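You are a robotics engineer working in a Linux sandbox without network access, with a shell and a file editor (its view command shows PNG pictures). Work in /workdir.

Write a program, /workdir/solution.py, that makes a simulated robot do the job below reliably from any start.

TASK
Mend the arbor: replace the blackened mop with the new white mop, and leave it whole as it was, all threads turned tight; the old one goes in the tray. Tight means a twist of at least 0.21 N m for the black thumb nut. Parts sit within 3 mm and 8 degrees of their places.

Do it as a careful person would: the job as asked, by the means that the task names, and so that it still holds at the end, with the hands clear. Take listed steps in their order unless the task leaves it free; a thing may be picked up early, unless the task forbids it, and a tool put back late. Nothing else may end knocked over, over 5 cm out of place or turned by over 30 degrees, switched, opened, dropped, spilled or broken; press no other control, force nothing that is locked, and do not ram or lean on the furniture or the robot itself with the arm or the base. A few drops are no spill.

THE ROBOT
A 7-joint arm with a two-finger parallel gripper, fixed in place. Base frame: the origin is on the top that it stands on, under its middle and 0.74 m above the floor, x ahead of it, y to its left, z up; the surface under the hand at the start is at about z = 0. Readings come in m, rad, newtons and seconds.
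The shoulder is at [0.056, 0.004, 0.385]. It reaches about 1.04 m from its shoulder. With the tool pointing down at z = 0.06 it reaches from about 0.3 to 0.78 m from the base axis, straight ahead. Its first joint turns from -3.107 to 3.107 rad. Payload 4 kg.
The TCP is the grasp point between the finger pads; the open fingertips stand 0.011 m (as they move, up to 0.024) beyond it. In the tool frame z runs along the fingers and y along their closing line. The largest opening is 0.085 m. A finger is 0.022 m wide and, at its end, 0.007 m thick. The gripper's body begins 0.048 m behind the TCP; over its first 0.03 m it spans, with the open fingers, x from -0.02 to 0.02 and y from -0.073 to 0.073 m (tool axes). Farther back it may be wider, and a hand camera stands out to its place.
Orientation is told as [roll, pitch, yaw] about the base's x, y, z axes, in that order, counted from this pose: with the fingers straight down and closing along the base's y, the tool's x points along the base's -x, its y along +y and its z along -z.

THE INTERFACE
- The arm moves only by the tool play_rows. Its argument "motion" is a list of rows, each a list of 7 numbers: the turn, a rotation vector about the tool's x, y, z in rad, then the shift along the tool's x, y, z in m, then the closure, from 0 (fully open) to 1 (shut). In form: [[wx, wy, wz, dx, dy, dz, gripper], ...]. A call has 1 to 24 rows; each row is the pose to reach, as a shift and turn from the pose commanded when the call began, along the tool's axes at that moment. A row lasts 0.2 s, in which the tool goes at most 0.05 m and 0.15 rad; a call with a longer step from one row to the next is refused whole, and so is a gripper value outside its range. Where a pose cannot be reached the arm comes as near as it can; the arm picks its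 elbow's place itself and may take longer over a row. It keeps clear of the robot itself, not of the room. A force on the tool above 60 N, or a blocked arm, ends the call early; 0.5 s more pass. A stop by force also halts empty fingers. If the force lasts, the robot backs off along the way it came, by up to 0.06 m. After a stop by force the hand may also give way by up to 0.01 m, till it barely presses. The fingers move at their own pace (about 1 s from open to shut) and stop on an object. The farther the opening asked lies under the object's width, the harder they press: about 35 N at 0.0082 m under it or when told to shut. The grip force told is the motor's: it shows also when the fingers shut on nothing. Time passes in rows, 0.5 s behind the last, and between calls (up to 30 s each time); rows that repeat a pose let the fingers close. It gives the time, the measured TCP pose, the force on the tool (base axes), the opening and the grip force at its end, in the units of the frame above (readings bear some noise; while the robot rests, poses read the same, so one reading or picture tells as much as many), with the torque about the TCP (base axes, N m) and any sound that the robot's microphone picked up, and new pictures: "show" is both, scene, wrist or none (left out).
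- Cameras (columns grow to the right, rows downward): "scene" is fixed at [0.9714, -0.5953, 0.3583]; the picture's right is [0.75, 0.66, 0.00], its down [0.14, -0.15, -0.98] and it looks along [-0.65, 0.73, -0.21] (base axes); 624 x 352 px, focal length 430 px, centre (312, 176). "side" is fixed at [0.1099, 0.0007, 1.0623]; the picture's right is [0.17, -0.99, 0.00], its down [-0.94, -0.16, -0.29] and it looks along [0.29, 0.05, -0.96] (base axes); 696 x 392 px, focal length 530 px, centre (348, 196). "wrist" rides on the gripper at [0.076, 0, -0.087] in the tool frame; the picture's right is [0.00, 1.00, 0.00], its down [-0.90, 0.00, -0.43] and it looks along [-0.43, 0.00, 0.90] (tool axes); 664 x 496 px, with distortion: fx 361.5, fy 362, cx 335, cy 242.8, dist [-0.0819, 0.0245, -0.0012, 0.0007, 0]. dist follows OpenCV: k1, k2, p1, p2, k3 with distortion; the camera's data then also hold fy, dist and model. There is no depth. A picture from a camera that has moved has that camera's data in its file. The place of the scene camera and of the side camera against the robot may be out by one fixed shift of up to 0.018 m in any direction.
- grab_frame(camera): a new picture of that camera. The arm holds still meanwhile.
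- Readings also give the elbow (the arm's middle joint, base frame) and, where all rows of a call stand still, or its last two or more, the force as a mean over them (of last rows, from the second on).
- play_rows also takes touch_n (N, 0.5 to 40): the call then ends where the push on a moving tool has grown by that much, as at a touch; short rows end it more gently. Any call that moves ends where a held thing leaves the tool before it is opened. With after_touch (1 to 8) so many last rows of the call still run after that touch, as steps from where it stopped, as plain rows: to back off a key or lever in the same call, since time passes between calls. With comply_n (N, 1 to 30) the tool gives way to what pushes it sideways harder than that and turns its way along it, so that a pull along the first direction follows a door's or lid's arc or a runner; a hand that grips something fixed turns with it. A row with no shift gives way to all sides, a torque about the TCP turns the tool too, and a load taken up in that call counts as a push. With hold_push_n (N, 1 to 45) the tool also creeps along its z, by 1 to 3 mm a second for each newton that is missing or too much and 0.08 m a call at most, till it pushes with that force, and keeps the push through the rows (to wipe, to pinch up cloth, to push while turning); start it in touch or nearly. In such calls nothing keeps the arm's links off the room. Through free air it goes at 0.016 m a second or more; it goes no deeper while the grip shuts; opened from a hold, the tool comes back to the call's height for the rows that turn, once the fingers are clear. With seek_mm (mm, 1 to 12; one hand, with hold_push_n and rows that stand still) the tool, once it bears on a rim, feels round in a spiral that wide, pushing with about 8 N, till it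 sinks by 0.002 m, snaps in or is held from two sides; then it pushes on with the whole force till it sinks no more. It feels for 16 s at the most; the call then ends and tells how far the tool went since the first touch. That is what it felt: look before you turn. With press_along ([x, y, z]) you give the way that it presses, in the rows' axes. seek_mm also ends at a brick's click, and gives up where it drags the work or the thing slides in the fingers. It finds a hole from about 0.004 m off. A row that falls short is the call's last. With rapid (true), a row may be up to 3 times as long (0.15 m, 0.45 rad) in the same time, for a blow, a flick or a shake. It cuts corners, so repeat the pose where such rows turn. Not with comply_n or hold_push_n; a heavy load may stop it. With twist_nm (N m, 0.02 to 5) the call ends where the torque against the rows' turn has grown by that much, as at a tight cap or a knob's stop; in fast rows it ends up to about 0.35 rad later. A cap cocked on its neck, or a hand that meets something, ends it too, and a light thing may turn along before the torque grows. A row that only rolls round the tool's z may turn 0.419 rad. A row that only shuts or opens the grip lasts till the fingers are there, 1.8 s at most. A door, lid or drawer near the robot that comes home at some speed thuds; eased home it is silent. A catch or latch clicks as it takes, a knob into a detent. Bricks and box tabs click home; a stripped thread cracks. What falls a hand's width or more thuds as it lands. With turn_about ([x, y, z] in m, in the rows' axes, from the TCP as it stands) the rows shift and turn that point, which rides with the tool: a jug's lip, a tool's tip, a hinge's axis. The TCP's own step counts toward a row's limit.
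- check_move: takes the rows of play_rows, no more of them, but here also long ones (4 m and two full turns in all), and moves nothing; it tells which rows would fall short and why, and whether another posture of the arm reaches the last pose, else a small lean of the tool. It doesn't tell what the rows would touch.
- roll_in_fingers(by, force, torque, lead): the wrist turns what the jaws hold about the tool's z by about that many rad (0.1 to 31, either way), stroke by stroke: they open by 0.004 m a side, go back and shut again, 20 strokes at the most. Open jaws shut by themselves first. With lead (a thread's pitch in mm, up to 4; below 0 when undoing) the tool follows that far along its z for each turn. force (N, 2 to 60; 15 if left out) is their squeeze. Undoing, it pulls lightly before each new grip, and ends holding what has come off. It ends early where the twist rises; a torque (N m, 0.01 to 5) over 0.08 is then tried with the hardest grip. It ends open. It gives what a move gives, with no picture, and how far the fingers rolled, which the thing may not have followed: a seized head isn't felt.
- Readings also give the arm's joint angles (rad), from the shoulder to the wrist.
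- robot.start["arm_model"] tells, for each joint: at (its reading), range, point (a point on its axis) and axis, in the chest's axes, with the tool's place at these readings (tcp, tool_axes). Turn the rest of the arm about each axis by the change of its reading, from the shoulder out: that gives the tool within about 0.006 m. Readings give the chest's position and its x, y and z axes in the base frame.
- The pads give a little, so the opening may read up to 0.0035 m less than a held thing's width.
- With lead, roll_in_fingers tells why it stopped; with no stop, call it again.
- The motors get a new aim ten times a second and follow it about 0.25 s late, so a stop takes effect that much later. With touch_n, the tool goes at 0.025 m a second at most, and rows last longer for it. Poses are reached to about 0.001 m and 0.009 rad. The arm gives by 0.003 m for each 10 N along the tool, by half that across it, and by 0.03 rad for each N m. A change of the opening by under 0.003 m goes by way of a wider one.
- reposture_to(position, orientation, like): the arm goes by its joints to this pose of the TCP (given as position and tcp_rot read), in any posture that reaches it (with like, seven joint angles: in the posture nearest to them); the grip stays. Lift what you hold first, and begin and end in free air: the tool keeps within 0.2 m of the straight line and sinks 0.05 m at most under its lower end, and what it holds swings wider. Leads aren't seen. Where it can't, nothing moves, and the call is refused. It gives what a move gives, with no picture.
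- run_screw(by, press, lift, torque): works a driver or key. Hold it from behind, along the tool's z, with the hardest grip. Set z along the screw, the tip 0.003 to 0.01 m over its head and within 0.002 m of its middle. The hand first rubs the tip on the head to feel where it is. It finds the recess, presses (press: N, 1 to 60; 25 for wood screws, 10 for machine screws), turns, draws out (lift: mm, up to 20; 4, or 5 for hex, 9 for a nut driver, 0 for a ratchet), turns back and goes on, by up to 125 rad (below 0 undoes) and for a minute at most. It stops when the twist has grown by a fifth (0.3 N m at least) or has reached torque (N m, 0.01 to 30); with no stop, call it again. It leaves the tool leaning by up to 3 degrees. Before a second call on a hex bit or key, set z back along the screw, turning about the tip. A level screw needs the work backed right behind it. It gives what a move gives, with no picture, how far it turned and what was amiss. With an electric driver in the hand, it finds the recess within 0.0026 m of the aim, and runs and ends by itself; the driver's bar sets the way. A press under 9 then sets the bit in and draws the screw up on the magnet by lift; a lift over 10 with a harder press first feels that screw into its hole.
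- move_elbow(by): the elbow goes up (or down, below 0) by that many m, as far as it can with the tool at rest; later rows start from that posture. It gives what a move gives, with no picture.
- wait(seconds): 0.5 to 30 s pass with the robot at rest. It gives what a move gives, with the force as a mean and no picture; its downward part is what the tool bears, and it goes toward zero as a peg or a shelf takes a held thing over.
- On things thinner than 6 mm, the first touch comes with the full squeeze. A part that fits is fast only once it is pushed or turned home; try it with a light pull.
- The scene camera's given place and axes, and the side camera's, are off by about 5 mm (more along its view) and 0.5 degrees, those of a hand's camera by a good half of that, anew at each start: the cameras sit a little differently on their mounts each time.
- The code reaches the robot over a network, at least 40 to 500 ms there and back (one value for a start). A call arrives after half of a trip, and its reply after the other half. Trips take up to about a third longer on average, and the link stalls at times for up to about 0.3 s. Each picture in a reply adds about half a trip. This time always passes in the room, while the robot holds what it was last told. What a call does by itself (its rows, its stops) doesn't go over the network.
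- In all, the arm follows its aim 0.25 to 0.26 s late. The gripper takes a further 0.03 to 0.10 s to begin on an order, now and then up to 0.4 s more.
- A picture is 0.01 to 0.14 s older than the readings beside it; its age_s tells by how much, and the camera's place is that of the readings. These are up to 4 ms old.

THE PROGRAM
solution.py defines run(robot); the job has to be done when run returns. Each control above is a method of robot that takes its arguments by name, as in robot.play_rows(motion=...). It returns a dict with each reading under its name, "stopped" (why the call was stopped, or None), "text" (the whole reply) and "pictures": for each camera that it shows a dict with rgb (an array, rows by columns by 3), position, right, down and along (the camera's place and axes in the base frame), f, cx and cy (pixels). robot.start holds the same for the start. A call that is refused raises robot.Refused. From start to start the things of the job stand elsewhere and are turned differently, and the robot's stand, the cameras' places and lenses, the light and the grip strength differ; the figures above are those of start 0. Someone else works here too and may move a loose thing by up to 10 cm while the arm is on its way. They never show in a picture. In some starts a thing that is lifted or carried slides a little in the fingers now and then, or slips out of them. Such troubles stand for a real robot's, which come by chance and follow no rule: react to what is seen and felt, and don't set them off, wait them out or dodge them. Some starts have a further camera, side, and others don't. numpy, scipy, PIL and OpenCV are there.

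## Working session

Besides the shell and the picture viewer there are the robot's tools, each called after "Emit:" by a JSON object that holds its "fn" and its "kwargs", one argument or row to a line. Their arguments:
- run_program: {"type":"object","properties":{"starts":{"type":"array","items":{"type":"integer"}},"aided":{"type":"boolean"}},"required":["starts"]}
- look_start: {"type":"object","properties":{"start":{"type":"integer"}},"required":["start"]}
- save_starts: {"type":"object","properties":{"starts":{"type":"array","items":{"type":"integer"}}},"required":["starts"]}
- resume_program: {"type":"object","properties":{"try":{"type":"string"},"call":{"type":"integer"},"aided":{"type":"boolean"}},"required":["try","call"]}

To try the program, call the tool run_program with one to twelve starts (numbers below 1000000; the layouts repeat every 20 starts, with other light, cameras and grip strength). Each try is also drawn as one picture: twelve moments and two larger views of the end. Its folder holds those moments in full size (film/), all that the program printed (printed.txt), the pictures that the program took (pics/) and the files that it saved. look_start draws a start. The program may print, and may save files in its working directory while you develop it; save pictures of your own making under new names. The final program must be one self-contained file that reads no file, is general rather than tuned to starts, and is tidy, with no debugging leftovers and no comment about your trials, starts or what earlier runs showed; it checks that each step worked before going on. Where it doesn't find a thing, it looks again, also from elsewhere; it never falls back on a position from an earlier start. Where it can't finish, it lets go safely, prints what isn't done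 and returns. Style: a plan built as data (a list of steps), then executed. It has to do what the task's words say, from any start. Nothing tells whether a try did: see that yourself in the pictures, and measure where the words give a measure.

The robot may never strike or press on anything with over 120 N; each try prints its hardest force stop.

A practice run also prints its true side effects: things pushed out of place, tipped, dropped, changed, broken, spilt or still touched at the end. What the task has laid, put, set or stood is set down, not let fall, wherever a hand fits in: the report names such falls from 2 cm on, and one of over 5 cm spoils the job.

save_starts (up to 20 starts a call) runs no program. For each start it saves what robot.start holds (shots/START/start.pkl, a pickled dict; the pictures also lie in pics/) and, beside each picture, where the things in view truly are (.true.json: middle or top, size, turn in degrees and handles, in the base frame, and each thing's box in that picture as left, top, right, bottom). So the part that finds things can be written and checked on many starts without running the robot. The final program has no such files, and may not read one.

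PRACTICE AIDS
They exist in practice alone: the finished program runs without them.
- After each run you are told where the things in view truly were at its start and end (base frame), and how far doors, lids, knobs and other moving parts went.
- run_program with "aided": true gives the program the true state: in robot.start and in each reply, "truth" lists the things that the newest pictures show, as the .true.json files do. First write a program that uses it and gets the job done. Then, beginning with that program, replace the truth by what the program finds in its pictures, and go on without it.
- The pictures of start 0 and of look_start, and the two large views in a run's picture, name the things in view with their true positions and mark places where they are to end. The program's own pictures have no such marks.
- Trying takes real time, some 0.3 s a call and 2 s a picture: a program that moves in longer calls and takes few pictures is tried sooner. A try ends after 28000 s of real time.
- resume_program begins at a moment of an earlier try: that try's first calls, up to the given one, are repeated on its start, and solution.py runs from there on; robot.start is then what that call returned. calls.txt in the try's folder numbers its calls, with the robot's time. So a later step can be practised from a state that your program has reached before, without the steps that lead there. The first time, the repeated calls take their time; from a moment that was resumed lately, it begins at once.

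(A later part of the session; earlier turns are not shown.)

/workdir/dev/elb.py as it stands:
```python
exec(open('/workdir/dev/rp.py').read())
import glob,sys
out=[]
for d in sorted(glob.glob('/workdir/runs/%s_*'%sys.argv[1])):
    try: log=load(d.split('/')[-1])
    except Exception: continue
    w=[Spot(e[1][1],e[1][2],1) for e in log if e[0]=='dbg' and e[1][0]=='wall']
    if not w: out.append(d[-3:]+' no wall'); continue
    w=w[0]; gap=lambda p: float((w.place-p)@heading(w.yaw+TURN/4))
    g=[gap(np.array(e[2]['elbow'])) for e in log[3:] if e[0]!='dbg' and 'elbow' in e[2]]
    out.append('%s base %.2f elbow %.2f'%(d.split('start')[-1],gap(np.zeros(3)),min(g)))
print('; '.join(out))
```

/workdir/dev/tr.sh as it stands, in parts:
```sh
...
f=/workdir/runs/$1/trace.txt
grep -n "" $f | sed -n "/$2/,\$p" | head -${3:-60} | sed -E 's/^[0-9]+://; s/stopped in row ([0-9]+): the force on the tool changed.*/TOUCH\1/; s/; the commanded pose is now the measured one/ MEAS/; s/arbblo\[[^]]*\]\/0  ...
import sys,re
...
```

Emit:
{"fn": "run_program", "kwargs": {
  "starts": [151,153,154,155,156,157,158,159,161,163,166,172]
}}

```text
start 151: the program ran to its end; ended at 759 s after 362 calls; force stops 0; side effects: none; picture: runs/034_start151/film.png
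truly, at the start (base frame, m): arbor block middle [0.618, 0.233, 0.083], turned -103.0 degrees; yellow sisal mop middle [0.618, 0.233, 0.062], turned -103.0 degrees; brass spacer middle [0.618, 0.233, 0.078], turned -103.0 degrees; white mop middle [0.547, -0.037, 0.008], turned 25.0 degrees; brass spacer middle [0.618, 0.233, 0.112], turned -103.0 degrees; red felt mop middle [0.618, 0.233, 0.128], turned -103.0 degrees; steel flange middle [0.618, 0.233, 0.14], turned -103.0 degrees; black thumb nut middle [0.618, 0.233, 0.152], turned -103.0 degrees; blackened mop middle [0.618, 0.233, 0.095], turned -103.0 degrees; scrap top [0.424, 0.15, 0.004], turned 37.0 degrees; tray middle [0.424, 0.15, 0.013], turned 37.0 degrees
truly, at the end (base frame, m): arbor block middle [0.618, 0.233, 0.083], turned -103.0 degrees; yellow sisal mop middle [0.619, 0.233, 0.062], turned -103.0 degrees; white mop middle [0.618, 0.233, 0.095], turned -21.0 degrees; brass spacer middle [0.618, 0.233, 0.112], turned -105.0 degrees; red felt mop middle [0.619, 0.234, 0.128], turned -107.0 degrees; steel flange middle [0.619, 0.233, 0.14], turned -107.0 degrees; black thumb nut middle [0.618, 0.233, 0.152], turned -177.0 degrees; blackened mop middle [0.424, 0.145, 0.012], turned -103.0 degrees; scrap top [0.424, 0.15, 0.004], turned 37.0 degrees; tray middle [0.424, 0.15, 0.013], turned 37.0 degrees; arbor leaflet middle [0.813, 0.111, 0.133], turned -136.0 degrees
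lay the nut aside: the arm stopped in row 6: the held thing left the tool; the commanded pose is now the measured one
Done: the white mop is on, the nut is tight and the blackened mop is in the tray.
real 957 s

start 153: the program ran to its end; ended at 532 s after 327 calls; force stops 0; side effects: none; picture: runs/034_start153/film.png
truly, at the start (base frame, m): arbor block middle [0.535, 0.352, 0.083], turned -178.0 degrees; steel flange middle [0.535, 0.352, 0.05], turned -178.0 degrees; yellow sisal mop middle [0.535, 0.352, 0.062], turned -178.0 degrees; brass spacer middle [0.535, 0.352, 0.078], turned -178.0 degrees; white mop middle [0.5, 0.116, 0.008], turned -71.0 degrees; brass spacer middle [0.535, 0.352, 0.112], turned -178.0 degrees; red felt mop middle [0.535, 0.352, 0.128], turned -178.0 degrees; steel flange middle [0.535, 0.352, 0.14], turned -178.0 degrees; black thumb nut middle [0.535, 0.352, 0.152], turned -178.0 degrees; blackened mop middle [0.535, 0.352, 0.095], turned -178.0 degrees; scrap top [0.405, 0.236, 0.004], turned 119.0 degrees; tray middle [0.405, 0.236, 0.013], turned 119.0 degrees
truly, at the end (base frame, m): arbor block middle [0.535, 0.352, 0.083], turned -178.0 degrees; steel flange middle [0.535, 0.352, 0.05], turned -178.0 degrees; yellow sisal mop middle [0.535, 0.352, 0.062], turned -178.0 degrees; brass spacer middle [0.535, 0.352, 0.078], turned -178.0 degrees; white mop middle [0.535, 0.353, 0.095], turned -16.0 degrees; brass spacer middle [0.536, 0.352, 0.112], turned 178.0 degrees; red felt mop middle [0.536, 0.352, 0.128], turned 180.0 degrees; steel flange middle [0.536, 0.352, 0.14], turned 176.0 degrees; black thumb nut middle [0.535, 0.352, 0.152], turned -155.0 degrees; blackened mop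 middle [0.408, 0.231, 0.012], turned 179.0 degrees; scrap top [0.405, 0.236, 0.004], turned 119.0 degrees; tray middle [0.405, 0.236, 0.013], turned 119.0 degrees
Done: the white mop is on, the nut is tight and the blackened mop is in the tray.
real 766 s

start 154: the program ran to its end; ended at 558 s after 341 calls; force stops 0; side effects: none; picture: runs/034_start154/film.png
truly, at the start (base frame, m): arbor block middle [0.521, 0.097, 0.083], turned 28.0 degrees; yellow sisal mop middle [0.521, 0.097, 0.062], turned 28.0 degrees; white mop middle [0.636, -0.13, 0.008], turned -20.0 degrees; red felt mop middle [0.521, 0.097, 0.128], turned 28.0 degrees; steel flange middle [0.521, 0.097, 0.14], turned 28.0 degrees; black thumb nut middle [0.521, 0.097, 0.152], turned 28.0 degrees; blackened mop middle [0.521, 0.097, 0.095], turned 28.0 degrees; scrap top [0.718, 0.054, 0.004], turned 155.0 degrees; tray middle [0.718, 0.054, 0.013], turned 155.0 degrees
truly, at the end (base frame, m): arbor block middle [0.521, 0.096, 0.083], turned 28.0 degrees; yellow sisal mop middle [0.521, 0.096, 0.062], turned 28.0 degrees; white mop middle [0.521, 0.097, 0.095], turned -1.0 degrees; red felt mop middle [0.521, 0.096, 0.128], turned 7.0 degrees; steel flange middle [0.52, 0.096, 0.14], turned 24.0 degrees; black thumb nut middle [0.521, 0.096, 0.152], turned 56.0 degrees; blackened mop middle [0.72, 0.06, 0.012], turned 23.0 degrees; scrap top [0.718, 0.054, 0.004], turned 155.0 degrees
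Done: the white mop is on, the nut is tight and the blackened mop is in the tray.
real 778 s

start 155: the program ran to its end; ended at 734 s after 380 calls; force stops 0; side effects: none; picture: runs/034_start155/film.png
truly, at the start (base frame, m): arbor block middle [0.619, 0.291, 0.083], turned -20.0 degrees; yellow sisal mop middle [0.619, 0.291, 0.062], turned -20.0 degrees; brass spacer middle [0.619, 0.291, 0.078], turned -20.0 degrees; white mop middle [0.683, 0.062, 0.008], turned 136.0 degrees; brass spacer middle [0.619, 0.291, 0.112], turned -20.0 degrees; red felt mop middle [0.619, 0.291, 0.128], turned -20.0 degrees; steel flange middle [0.619, 0.291, 0.14], turned -20.0 degrees; black thumb nut middle [0.619, 0.291, 0.152], turned -20.0 degrees; blackened mop middle [0.619, 0.291, 0.095], turned -20.0 degrees; scrap top [0.83, 0.196, 0.004], turned -18.0 degrees
truly, at the end (base frame, m): arbor block middle [0.619, 0.291, 0.083], turned -20.0 degrees; yellow sisal mop middle [0.619, 0.291, 0.062], turned -21.0 degrees; brass spacer middle [0.619, 0.291, 0.078], turned -21.0 degrees; white mop middle [0.619, 0.291, 0.095], turned 155.0 degrees; brass spacer middle [0.619, 0.292, 0.112], turned -20.0 degrees; red felt mop middle [0.619, 0.291, 0.128], turned -4.0 degrees; steel flange middle [0.619, 0.291, 0.14], turned -23.0 degrees; black thumb nut middle [0.619, 0.291, 0.152], turned 6.0 degrees; blackened mop middle [0.836, 0.202, 0.012], turned -47.0 degrees; scrap top [0.83, 0.196, 0.004], turned -18.0 degrees
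put the red mop back: the fingers didn't close on the red mop
Done: the white mop is on, the nut is tight and the blackened mop is in the tray.
real 931 s

start 156: the program ran to its end; ended at 726 s after 389 calls; force stops 0; side effects: none; picture: runs/034_start156/film.png
truly, at the start (base frame, m): arbor block middle [0.452, 0.056, 0.083], turned 41.0 degrees; yellow sisal mop middle [0.452, 0.056, 0.062], turned 41.0 degrees; brass spacer middle [0.452, 0.056, 0.078], turned 41.0 degrees; white mop middle [0.419, 0.194, 0.008], turned -3.0 degrees; brass spacer middle [0.452, 0.056, 0.112], turned 41.0 degrees; red felt mop middle [0.452, 0.056, 0.128], turned 41.0 degrees; steel flange middle [0.452, 0.056, 0.14], turned 41.0 degrees; black thumb nut middle [0.452, 0.056, 0.152], turned 41.0 degrees; blackened mop middle [0.452, 0.056, 0.095], turned 41.0 degrees; scrap top [0.727, 0.084, 0.004], turned -11.0 degrees
truly, at the end (base frame, m): arbor block middle [0.451, 0.056, 0.083], turned 41.0 degrees; yellow sisal mop middle [0.451, 0.056, 0.062], turned 41.0 degrees; brass spacer middle [0.451, 0.056, 0.078], turned 41.0 degrees; white mop middle [0.451, 0.055, 0.095], turned 10.0 degrees; brass spacer middle [0.451, 0.056, 0.112], turned 58.0 degrees; red felt mop middle [0.451, 0.056, 0.128], turned 39.0 degrees; steel flange middle [0.451, 0.056, 0.14], turned 40.0 degrees; black thumb nut middle [0.451, 0.056, 0.152], turned 69.0 degrees; blackened mop middle [0.732, 0.09, 0.012], turned 40.0 degrees; scrap top [0.727, 0.084, 0.004], turned -11.0 degrees
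put the spacer back: the spacer isn't where it was
put the flange back: the flange has slid in the fingers
Done: the white mop is on, the nut is tight and the blackened mop is in the tray.
real 988 s

start 157: the program ran to its end; ended at 606 s after 402 calls; force stops 0; side effects: none; picture: runs/034_start157/film.png
truly, at the start (base frame, m): arbor block middle [0.498, 0.321, 0.083], turned 21.0 degrees; yellow sisal mop middle [0.498, 0.321, 0.062], turned 21.0 degrees; brass spacer middle [0.498, 0.321, 0.078], turned 21.0 degrees; white mop middle [0.491, 0.126, 0.008], turned 134.0 degrees; brass spacer middle [0.498, 0.321, 0.112], turned 21.0 degrees; red felt mop middle [0.498, 0.321, 0.128], turned 21.0 degrees; steel flange middle [0.498, 0.321, 0.14], turned 21.0 degrees; black thumb nut middle [0.498, 0.321, 0.152], turned 21.0 degrees; blackened mop middle [0.498, 0.321, 0.095], turned 21.0 degrees; scrap top [0.537, -0.017, 0.004], turned 32.0 degrees
truly, at the end (base frame, m): arbor block middle [0.498, 0.321, 0.083], turned 21.0 degrees; yellow sisal mop middle [0.498, 0.321, 0.062], turned 21.0 degrees; brass spacer middle [0.498, 0.321, 0.078], turned 21.0 degrees; white mop middle [0.498, 0.321, 0.095], turned 154.0 degrees; brass spacer middle [0.498, 0.321, 0.112], turned 121.0 degrees; red felt mop middle [0.498, 0.321, 0.128], turned 18.0 degrees; steel flange middle [0.499, 0.321, 0.14], turned 25.0 degrees; black thumb nut middle [0.498, 0.321, 0.152], turned 47.0 degrees; blackened mop middle [0.54, -0.017, 0.012], turned -147.0 degrees; scrap top [0.537, -0.017, 0.004], turned 32.0 degrees
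lay the spacer aside: the arm stopped in row 13: the held thing left the tool; the commanded pose is now the measured one
put the spacer back: the fingers didn't close on the spacer
Done: the white mop is on, the nut is tight and the blackened mop is in the tray.
real 828 s

start 158: the program ran to its end; ended at 582 s after 377 calls; force stops 0; side effects: none; picture: runs/034_start158/film.png
truly, at the start (base frame, m): arbor block middle [0.35, 0.284, 0.083], turned 53.0 degrees; yellow sisal mop middle [0.35, 0.284, 0.062], turned 53.0 degrees; white mop middle [0.209, 0.362, 0.008], turned -127.0 degrees; brass spacer middle [0.35, 0.284, 0.112], turned 53.0 degrees; red felt mop middle [0.35, 0.284, 0.128], turned 53.0 degrees; steel flange middle [0.35, 0.284, 0.14], turned 53.0 degrees; black thumb nut middle [0.35, 0.284, 0.152], turned 53.0 degrees; blackened mop middle [0.35, 0.284, 0.095], turned 53.0 degrees; scrap top [0.345, 0.499, 0.004], turned -121.0 degrees; tray middle [0.345, 0.499, 0.013], turned -121.0 degrees; arbor leaflet middle [-0.01, 0.492, 0.133], turned 40.0 degrees
truly, at the end (base frame, m): arbor block middle [0.35, 0.284, 0.083], turned 53.0 degrees; yellow sisal mop middle [0.35, 0.284, 0.062], turned 53.0 degrees; white mop middle [0.349, 0.284, 0.095], turned -150.0 degrees; brass spacer middle [0.349, 0.284, 0.112], turned 51.0 degrees; red felt mop middle [0.349, 0.284, 0.128], turned 52.0 degrees; steel flange middle [0.349, 0.284, 0.14], turned 79.0 degrees; black thumb nut middle [0.35, 0.284, 0.152], turned 82.0 degrees; blackened mop middle [0.344, 0.508, 0.012], turned 71.0 degrees; scrap top [0.345, 0.499, 0.004], turned -121.0 degrees
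put the flange back: the arm stopped in row 5: the held thing left the tool; the commanded pose is now the measured one
Done: the white mop is on, the nut is tight and the blackened mop is in the tray.
real 800 s

start 159: the program ran to its end; ended at 840 s after 480 calls; force stops 0; side effects: none; picture: runs/034_start159/film.png
truly, at the start (base frame, m): arbor block middle [0.674, -0.091, 0.083], turned 159.0 degrees; yellow sisal mop middle [0.674, -0.091, 0.062], turned 159.0 degrees; brass spacer middle [0.674, -0.091, 0.078], turned 159.0 degrees; white mop middle [0.371, 0.099, 0.008], turned -134.0 degrees; brass spacer middle [0.674, -0.091, 0.112], turned 159.0 degrees; red felt mop middle [0.674, -0.091, 0.128], turned 159.0 degrees; steel flange middle [0.674, -0.091, 0.14], turned 159.0 degrees; black thumb nut middle [0.674, -0.091, 0.152], turned 159.0 degrees; blackened mop middle [0.674, -0.091, 0.095], turned 159.0 degrees; scrap top [0.348, -0.095, 0.004], turned 169.0 degrees; tray middle [0.348, -0.095, 0.013], turned 169.0 degrees; arbor leaflet middle [0.807, -0.295, 0.133], turned -175.0 degrees
truly, at the end (base frame, m): arbor block middle [0.674, -0.091, 0.083], turned 159.0 degrees; yellow sisal mop middle [0.674, -0.091, 0.062], turned 158.0 degrees; brass spacer middle [0.674, -0.091, 0.078], turned 158.0 degrees; white mop middle [0.674, -0.092, 0.095], turned -154.0 degrees; brass spacer middle [0.673, -0.091, 0.112], turned 157.0 degrees; red felt mop middle [0.674, -0.091, 0.128], turned 154.0 degrees; steel flange middle [0.673, -0.091, 0.14], turned -167.0 degrees; black thumb nut middle [0.674, -0.091, 0.152], turned -175.0 degrees; blackened mop middle [0.345, -0.099, 0.012], turned 145.0 degrees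; scrap top [0.348, -0.095, 0.004], turned 169.0 degrees
put the flange back: the fingers didn't close on the flange
put the flange back: the fingers met something above the flange
put the flange back: the flange can't be taken where it lies
Done: the white mop is on, the nut is tight and the blackened mop is in the tray.
real 1006 s

start 161: the program ran to its end; ended at 815 s after 548 calls; force stops 0; side effects: none; picture: runs/034_start161/film.png
truly, at the start (base frame, m): arbor block middle [0.646, 0.097, 0.083], turned 177.0 degrees; yellow sisal mop middle [0.646, 0.097, 0.062], turned 177.0 degrees; brass spacer middle [0.646, 0.097, 0.078], turned 177.0 degrees; white mop middle [0.487, 0.064, 0.008], turned -157.0 degrees; brass spacer middle [0.646, 0.097, 0.112], turned 177.0 degrees; red felt mop middle [0.646, 0.097, 0.128], turned 177.0 degrees; steel flange middle [0.646, 0.097, 0.14], turned 177.0 degrees; black thumb nut middle [0.646, 0.097, 0.152], turned 177.0 degrees; blackened mop middle [0.646, 0.097, 0.095], turned 177.0 degrees; scrap top [0.413, 0.236, 0.004], turned 170.0 degrees
truly, at the end (base frame, m): arbor block middle [0.646, 0.097, 0.083], turned 177.0 degrees; yellow sisal mop middle [0.646, 0.097, 0.062], turned 177.0 degrees; brass spacer middle [0.646, 0.097, 0.078], turned 177.0 degrees; white mop middle [0.646, 0.097, 0.095], turned 179.0 degrees; brass spacer middle [0.645, 0.097, 0.112], turned 177.0 degrees; red felt mop middle [0.646, 0.098, 0.128], turned -69.0 degrees; steel flange middle [0.645, 0.098, 0.14], turned -175.0 degrees; black thumb nut middle [0.646, 0.097, 0.152], turned 77.0 degrees; blackened mop middle [0.413, 0.231, 0.012], turned -161.0 degrees; scrap top [0.413,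 0.236, 0.004], turned 170.0 degrees
unscrew the nut: the arm stopped in row 5: the held thing left the tool; the commanded pose is now the measured one
lay the red mop aside: the arm stopped in row 2: the held thing left the tool; the commanded pose is now the measured one
lay the red mop aside: the arm stopped in row 14: the held thing left the tool; the commanded pose is now the measured one
put the red mop back: the fingers didn't close on the red mop
Done: the white mop is on, the nut is tight and the blackened mop is in the tray.
real 1034 s

start 163: the program ran to its end; ended at 830 s after 490 calls; force stops 0; side effects: none; picture: runs/034_start163/film.png
truly, at the start (base frame, m): arbor block middle [0.441, 0.499, 0.083], turned 178.0 degrees; yellow sisal mop middle [0.441, 0.499, 0.062], turned 178.0 degrees; white mop middle [0.288, 0.392, 0.008], turned 122.0 degrees; brass spacer middle [0.441, 0.499, 0.112], turned 178.0 degrees; red felt mop middle [0.441, 0.499, 0.128], turned 178.0 degrees; steel flange middle [0.441, 0.499, 0.14], turned 178.0 degrees; black thumb nut middle [0.441, 0.499, 0.152], turned 178.0 degrees; blackened mop middle [0.441, 0.499, 0.095], turned 178.0 degrees; scrap top [0.084, 0.31, 0.004], turned -139.0 degrees; arbor leaflet middle [0.646, 0.367, 0.133], turned -128.0 degrees
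truly, at the end (base frame, m): arbor block middle [0.44, 0.499, 0.083], turned 178.0 degrees; yellow sisal mop middle [0.44, 0.499, 0.062], turned 177.0 degrees; white mop middle [0.44, 0.499, 0.095], turned 97.0 degrees; brass spacer middle [0.44, 0.498, 0.112], turned 176.0 degrees; red felt mop middle [0.441, 0.499, 0.128], turned 140.0 degrees; steel flange middle [0.441, 0.499, 0.14], turned 175.0 degrees; black thumb nut middle [0.44, 0.499, 0.152], turned -154.0 degrees; blackened mop middle [0.086, 0.307, 0.012], turned -156.0 degrees; scrap top [0.084, 0.31, 0.004], turned -139.0 degrees
lay the red mop aside: the arm stopped in row 2: the held thing left the tool; the commanded pose is now the measured one
lay the red mop aside: the fingers didn't close on the red mop
Done: the white mop is on, the nut is tight and the blackened mop is in the tray.
real 994 s

start 166: the program ran to its end; ended at 530 s after 332 calls; force stops 0; side effects: none; picture: runs/034_start166/film.png
truly, at the start (base frame, m): arbor block middle [0.485, 0.028, 0.083], turned 43.0 degrees; steel flange middle [0.485, 0.028, 0.05], turned 43.0 degrees; yellow sisal mop middle [0.485, 0.028, 0.062], turned 43.0 degrees; brass spacer middle [0.485, 0.028, 0.078], turned 43.0 degrees; white mop middle [0.655, -0.067, 0.008], turned -112.0 degrees; brass spacer middle [0.485, 0.028, 0.112], turned 43.0 degrees; red felt mop middle [0.485, 0.028, 0.128], turned 43.0 degrees; steel flange middle [0.485, 0.028, 0.14], turned 43.0 degrees; black thumb nut middle [0.485, 0.028, 0.152], turned 43.0 degrees; blackened mop middle [0.485, 0.028, 0.095], turned 43.0 degrees; scrap top [0.851, -0.105, 0.004], turned -40.0 degrees
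truly, at the end (base frame, m): arbor block middle [0.484, 0.028, 0.083], turned 43.0 degrees; steel flange middle [0.484, 0.028, 0.05], turned 42.0 degrees; yellow sisal mop middle [0.484, 0.028, 0.062], turned 42.0 degrees; brass spacer middle [0.484, 0.028, 0.078], turned 42.0 degrees; white mop middle [0.484, 0.028, 0.095], turned -88.0 degrees; brass spacer middle [0.484, 0.028, 0.112], turned 37.0 degrees; red felt mop middle [0.485, 0.028, 0.128], turned 5.0 degrees; steel flange middle [0.485, 0.028, 0.14], turned 35.0 degrees; black thumb nut middle [0.484, 0.028, 0.152], turned 67.0 degrees; blackened mop middle [0.858, -0.1, 0.012], turned 16.0 degrees; scrap top [0.851, -0.105, 0.004], turned -40.0 degrees; arbor leaflet middle [0.385, 0.231, 0.133], turned 0.0 degrees
Done: the white mop is on, the nut is tight and the blackened mop is in the tray.
real 774 s

start 172: the program ran to its end; ended at 591 s after 333 calls; force stops 0; side effects: none; picture: runs/034_start172/film.png
truly, at the start (base frame, m): arbor block middle [0.372, 0.268, 0.083], turned 22.0 degrees; yellow sisal mop middle [0.372, 0.268, 0.062], turned 22.0 degrees; brass spacer middle [0.372, 0.268, 0.078], turned 22.0 degrees; white mop middle [0.313, 0.402, 0.008], turned 37.0 degrees; brass spacer middle [0.372, 0.268, 0.112], turned 22.0 degrees; red felt mop middle [0.372, 0.268, 0.128], turned 22.0 degrees; steel flange middle [0.372, 0.268, 0.14], turned 22.0 degrees; black thumb nut middle [0.372, 0.268, 0.152], turned 22.0 degrees; blackened mop middle [0.372, 0.268, 0.095], turned 22.0 degrees; scrap top [0.563, 0.585, 0.004], turned 34.0 degrees; arbor leaflet middle [-0.063, 0.376, 0.133], turned 40.0 degrees
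truly, at the end (base frame, m): arbor block middle [0.372, 0.268, 0.083], turned 22.0 degrees; yellow sisal mop middle [0.372, 0.268, 0.062], turned 21.0 degrees; white mop middle [0.372, 0.268, 0.095], turned 19.0 degrees; brass spacer middle [0.372, 0.268, 0.112], turned 34.0 degrees; red felt mop middle [0.372, 0.268, 0.128], turned 18.0 degrees; steel flange middle [0.372, 0.268, 0.14], turned 19.0 degrees; black thumb nut middle [0.372, 0.268, 0.152], turned 50.0 degrees; blackened mop middle [0.564, 0.593, 0.012], turned 163.0 degrees; scrap top [0.564, 0.586, 0.004], turned 34.0 degrees
Done: the white mop is on, the nut is tight and the blackened mop is in the tray.
real 819 s
```

```bash
cd /workdir; python dev/elb.py 034; grep -c "move{" runs/034_*/trace.txt | sed 's/runs.034_start//; s/.trace.txt//' | tr '\n' ' '
```

```text
151 base 0.68 elbow 0.35; 153 base 0.64 elbow 0.34; 154 base 0.43 elbow 0.16; 155 base 0.59 elbow 0.29; 156 base 0.53 elbow 0.28; 157 base 0.54 elbow 0.16; 158 base 0.47 elbow 0.30; 159 base 0.43 elbow 0.17; 161 base 0.34 elbow 0.17; 163 base 0.33 elbow 0.16; 166 base 0.37 elbow 0.14; 172 base 0.48 elbow 0.32
151:1 153:1 154:1 155:1 156:1 157:1 158:1 159:1 161:1 163:1 166:1 172:1 
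```

```bash
cd /workdir; cp -r dev/parts dev/parts_034; wc -l solution.py; ls runs | tail -3; sed -n "/STEP put the flange back/,/can't be taken/p" runs/034_start159/trace.txt | grep -v "^shape\|pic\[" | grep -v "0\.4[12][0-9]*\] y" | grep -v "^part [^f]" | sed -E 's/stopped in row ([0-9]+): the force on the tool changed.*/TOUCH\1/; s/ q[-0-9.,]+ / /; s/ M-?0\.0[0-9]//' | cut -c1-130 | head -50
```

```text
1512 solution.py
034_start163
034_start166
034_start172
STEP put the flange back
way flange 0.030 0.600 0.000
249 429.9 play n5 p[0.5022,-0.0759,0.2092] y-2.66 F[0.3, 0.5, 0.1] w0.0545  
250 431.4 play n3 p[0.5032,-0.0754,0.0901] y-2.66 F[-0.2, 0.2, -0.1] w0.0545  
part flange [0.5293,-0.0609,0.01] 0.773 1.000 -0.021 1.000
252 433.4 play n3 p[0.5296,-0.0608,0.09] y-2.66 F[-0.2, -0.4, -1.0] w0.0545  
253 434.8 play{'touch_n': 8} n2 p[0.5297,-0.0611,0.0751] y-2.66 F[-0.1, -0.7, 0.4] w0.0545  
254 437.7 play{'touch_n': 8} n10 p[0.5291,-0.0609,0.025] y-2.66 F[1.3, -0.5, 0.4] w0.0545  
255 439.3 play n1 p[0.5292,-0.061,0.0252] y-2.66 F[0.3, 0.4, -0.2] w0.0244  
PRINT put the flange back: the fingers didn't close on the flange
256 440.7 wait{'seconds': 0.5} n0 p[0.5292,-0.061,0.0252] y-2.66 F[0.9, -0.1, -0.5] w0.0244  
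257 441.9 play n1 p[0.5291,-0.061,0.0251] y-2.66 F[0.5, -0.9, -0.1] w0.0302  
258 447.5 play{'touch_n': 25} n24 p[0.5292,-0.0606,0.1456] y-2.66 F[0.0, 1.1, 0.5] w0.0302  
259 451.1 play{'touch_n': 25} n13 p[0.5294,-0.0606,0.2101] y-2.66 F[0.5, -0.3, 0.3] w0.0302  
261 453.9 play n4 p[0.5298,-0.0608,0.3492] y-2.66 F[0.5, -0.4, -0.7] w0.0302  
part flange [0.5811,-0.0554,0.01] 0.835 1.000 -0.005 0.984
part flange [0.5809,-0.056,0.01] 0.848 1.000 0.005 0.930
part flange [0.5805,-0.0555,0.01] 0.809 1.000 -0.013 1.000
way flange -0.004 0.600 0.000
271 469.6 play n2 p[0.5749,-0.0776,0.3798] y-1.28 F[0.6, 0.4, 0.3] w0.0545  
272 470.9 play n2 p[0.575,-0.0778,0.3416] y-1.28 F[-0.4, 0.6, -0.5] w0.0545  
273 473.0 play n2 p[0.5749,-0.0783,0.3041] y-1.28 F[0.3, 0.3, -0.1] w0.0545  
274 474.2 play n2 p[0.5744,-0.0781,0.2646] y-1.28 F[-0.3, 0.2, -0.4] w0.0545  
275 475.3 play n1 p[0.5748,-0.0784,0.2458] y-1.28 F[0.3, 0.6, -0.5] w0.0545  
276 476.3 play n1 p[0.5745,-0.0779,0.2267] y-1.28 F[-0.4, -0.2, -0.6] w0.0545  
277 477.5 play n1 p[0.575,-0.078,0.207] y-1.28 F[0.6, -0.5, -0.3] w0.0545  
278 478.5 play n1 p[0.5753,-0.0786,0.1879] y-1.28 F[0.5, -0.9, 0.1] w0.0545  
279 480.4 play n5 p[0.575,-0.0771,0.0902] y-1.28 F[0.3, -0.1, 1.5] w0.0545  
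280 483.2 play n10 p[0.5548,-0.0702,0.0908] y-2.64 F[0.1, 0.0, 0.2] w0.0545  
part flange [0.5811,-0.0551,0.01] 0.788 1.000 -0.017 0.984
282 485.1 play n3 p[0.5813,-0.0556,0.0907] y-2.64 F[-0.9, 0.7, 0.0] w0.0545  
283 486.6 play{'touch_n': 8} n2 p[0.5817,-0.0551,0.0752] y-2.64 F[-0.9, 0.6, 0.1] w0.0545  
284 489.4 play{'touch_n': 8} n10 p[0.5803,-0.0554,0.0382] y-2.64 F[-0.1, -0.2, 1.6] w0.0545 TOUCH9
PRINT put the flange back: the fingers met something above the flange
285 490.8 wait{'seconds': 0.5} n0 p[0.5806,-0.055,0.0382] y-2.64 F[-2.8, -0.6, 1.0] w0.0545  
286 492.0 play n1 p[0.5801,-0.0542,0.0378] y-2.64 F[-3.0, 1.5, -1.1] w0.0602  
287 497.7 play{'touch_n': 25} n24 p[0.5813,-0.0555,0.1563] y-2.64 F[0.7, -0.4, -0.6] w0.0603  
288 500.9 play{'touch_n': 25} n11 p[0.5815,-0.0553,0.21] y-2.64 F[0.4, 0.3, 0.1] w0.0603  
290 503.2 play n2 p[0.5818,-0.0552,0.2795] y-2.64 F[0.0, 0.3, -1.2] w0.0603  
291 504.4 play n2 p[0.5821,-0.0549,0.3507] y-2.64 F[0.4, -0.4, -1.3] w0.0603  
part flange [0.5809,-0.0557,0.01] 0.837 1.000 -0.006 1.000
part flange [0.5806,-0.0559,0.01] 0.852 1.000 0.004 0.938
part flange [0.5806,-0.0556,0.01] 0.810 1.000 -0.013 0.992
PRINT put the flange back: the flange can't be taken where it lies
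```

```bash
cd /workdir && cat dev/build.sh && dev/build.sh final && wc solution.py && grep -n "DBG\|DEV" solution.py; awk 'length>110{print FILENAME": "FNR": "length}' solution.py; python3 -m pyflakes solution.py 2>&1 | head; ls dev/parts
```

```text
#!/bin/bash
# usage: dev/build.sh dev|final
cd /workdir
if [ "$1" = final ]; then cat dev/parts/*.py | grep -v '# DEV$' > solution.py; else cat dev/parts/*.py dev/devtail.py > solution.py; fi
python -m py_compile solution.py && wc -l solution.py
1457 solution.py
 1457  7924 67965 solution.py
solution.py: 883: 111
python3.13: No module named pyflakes
10_head.py
20_things.py
25_geometry.py
30_view.py
40_arm.py
50_bench.py
60_job.py
70_plan.py
```

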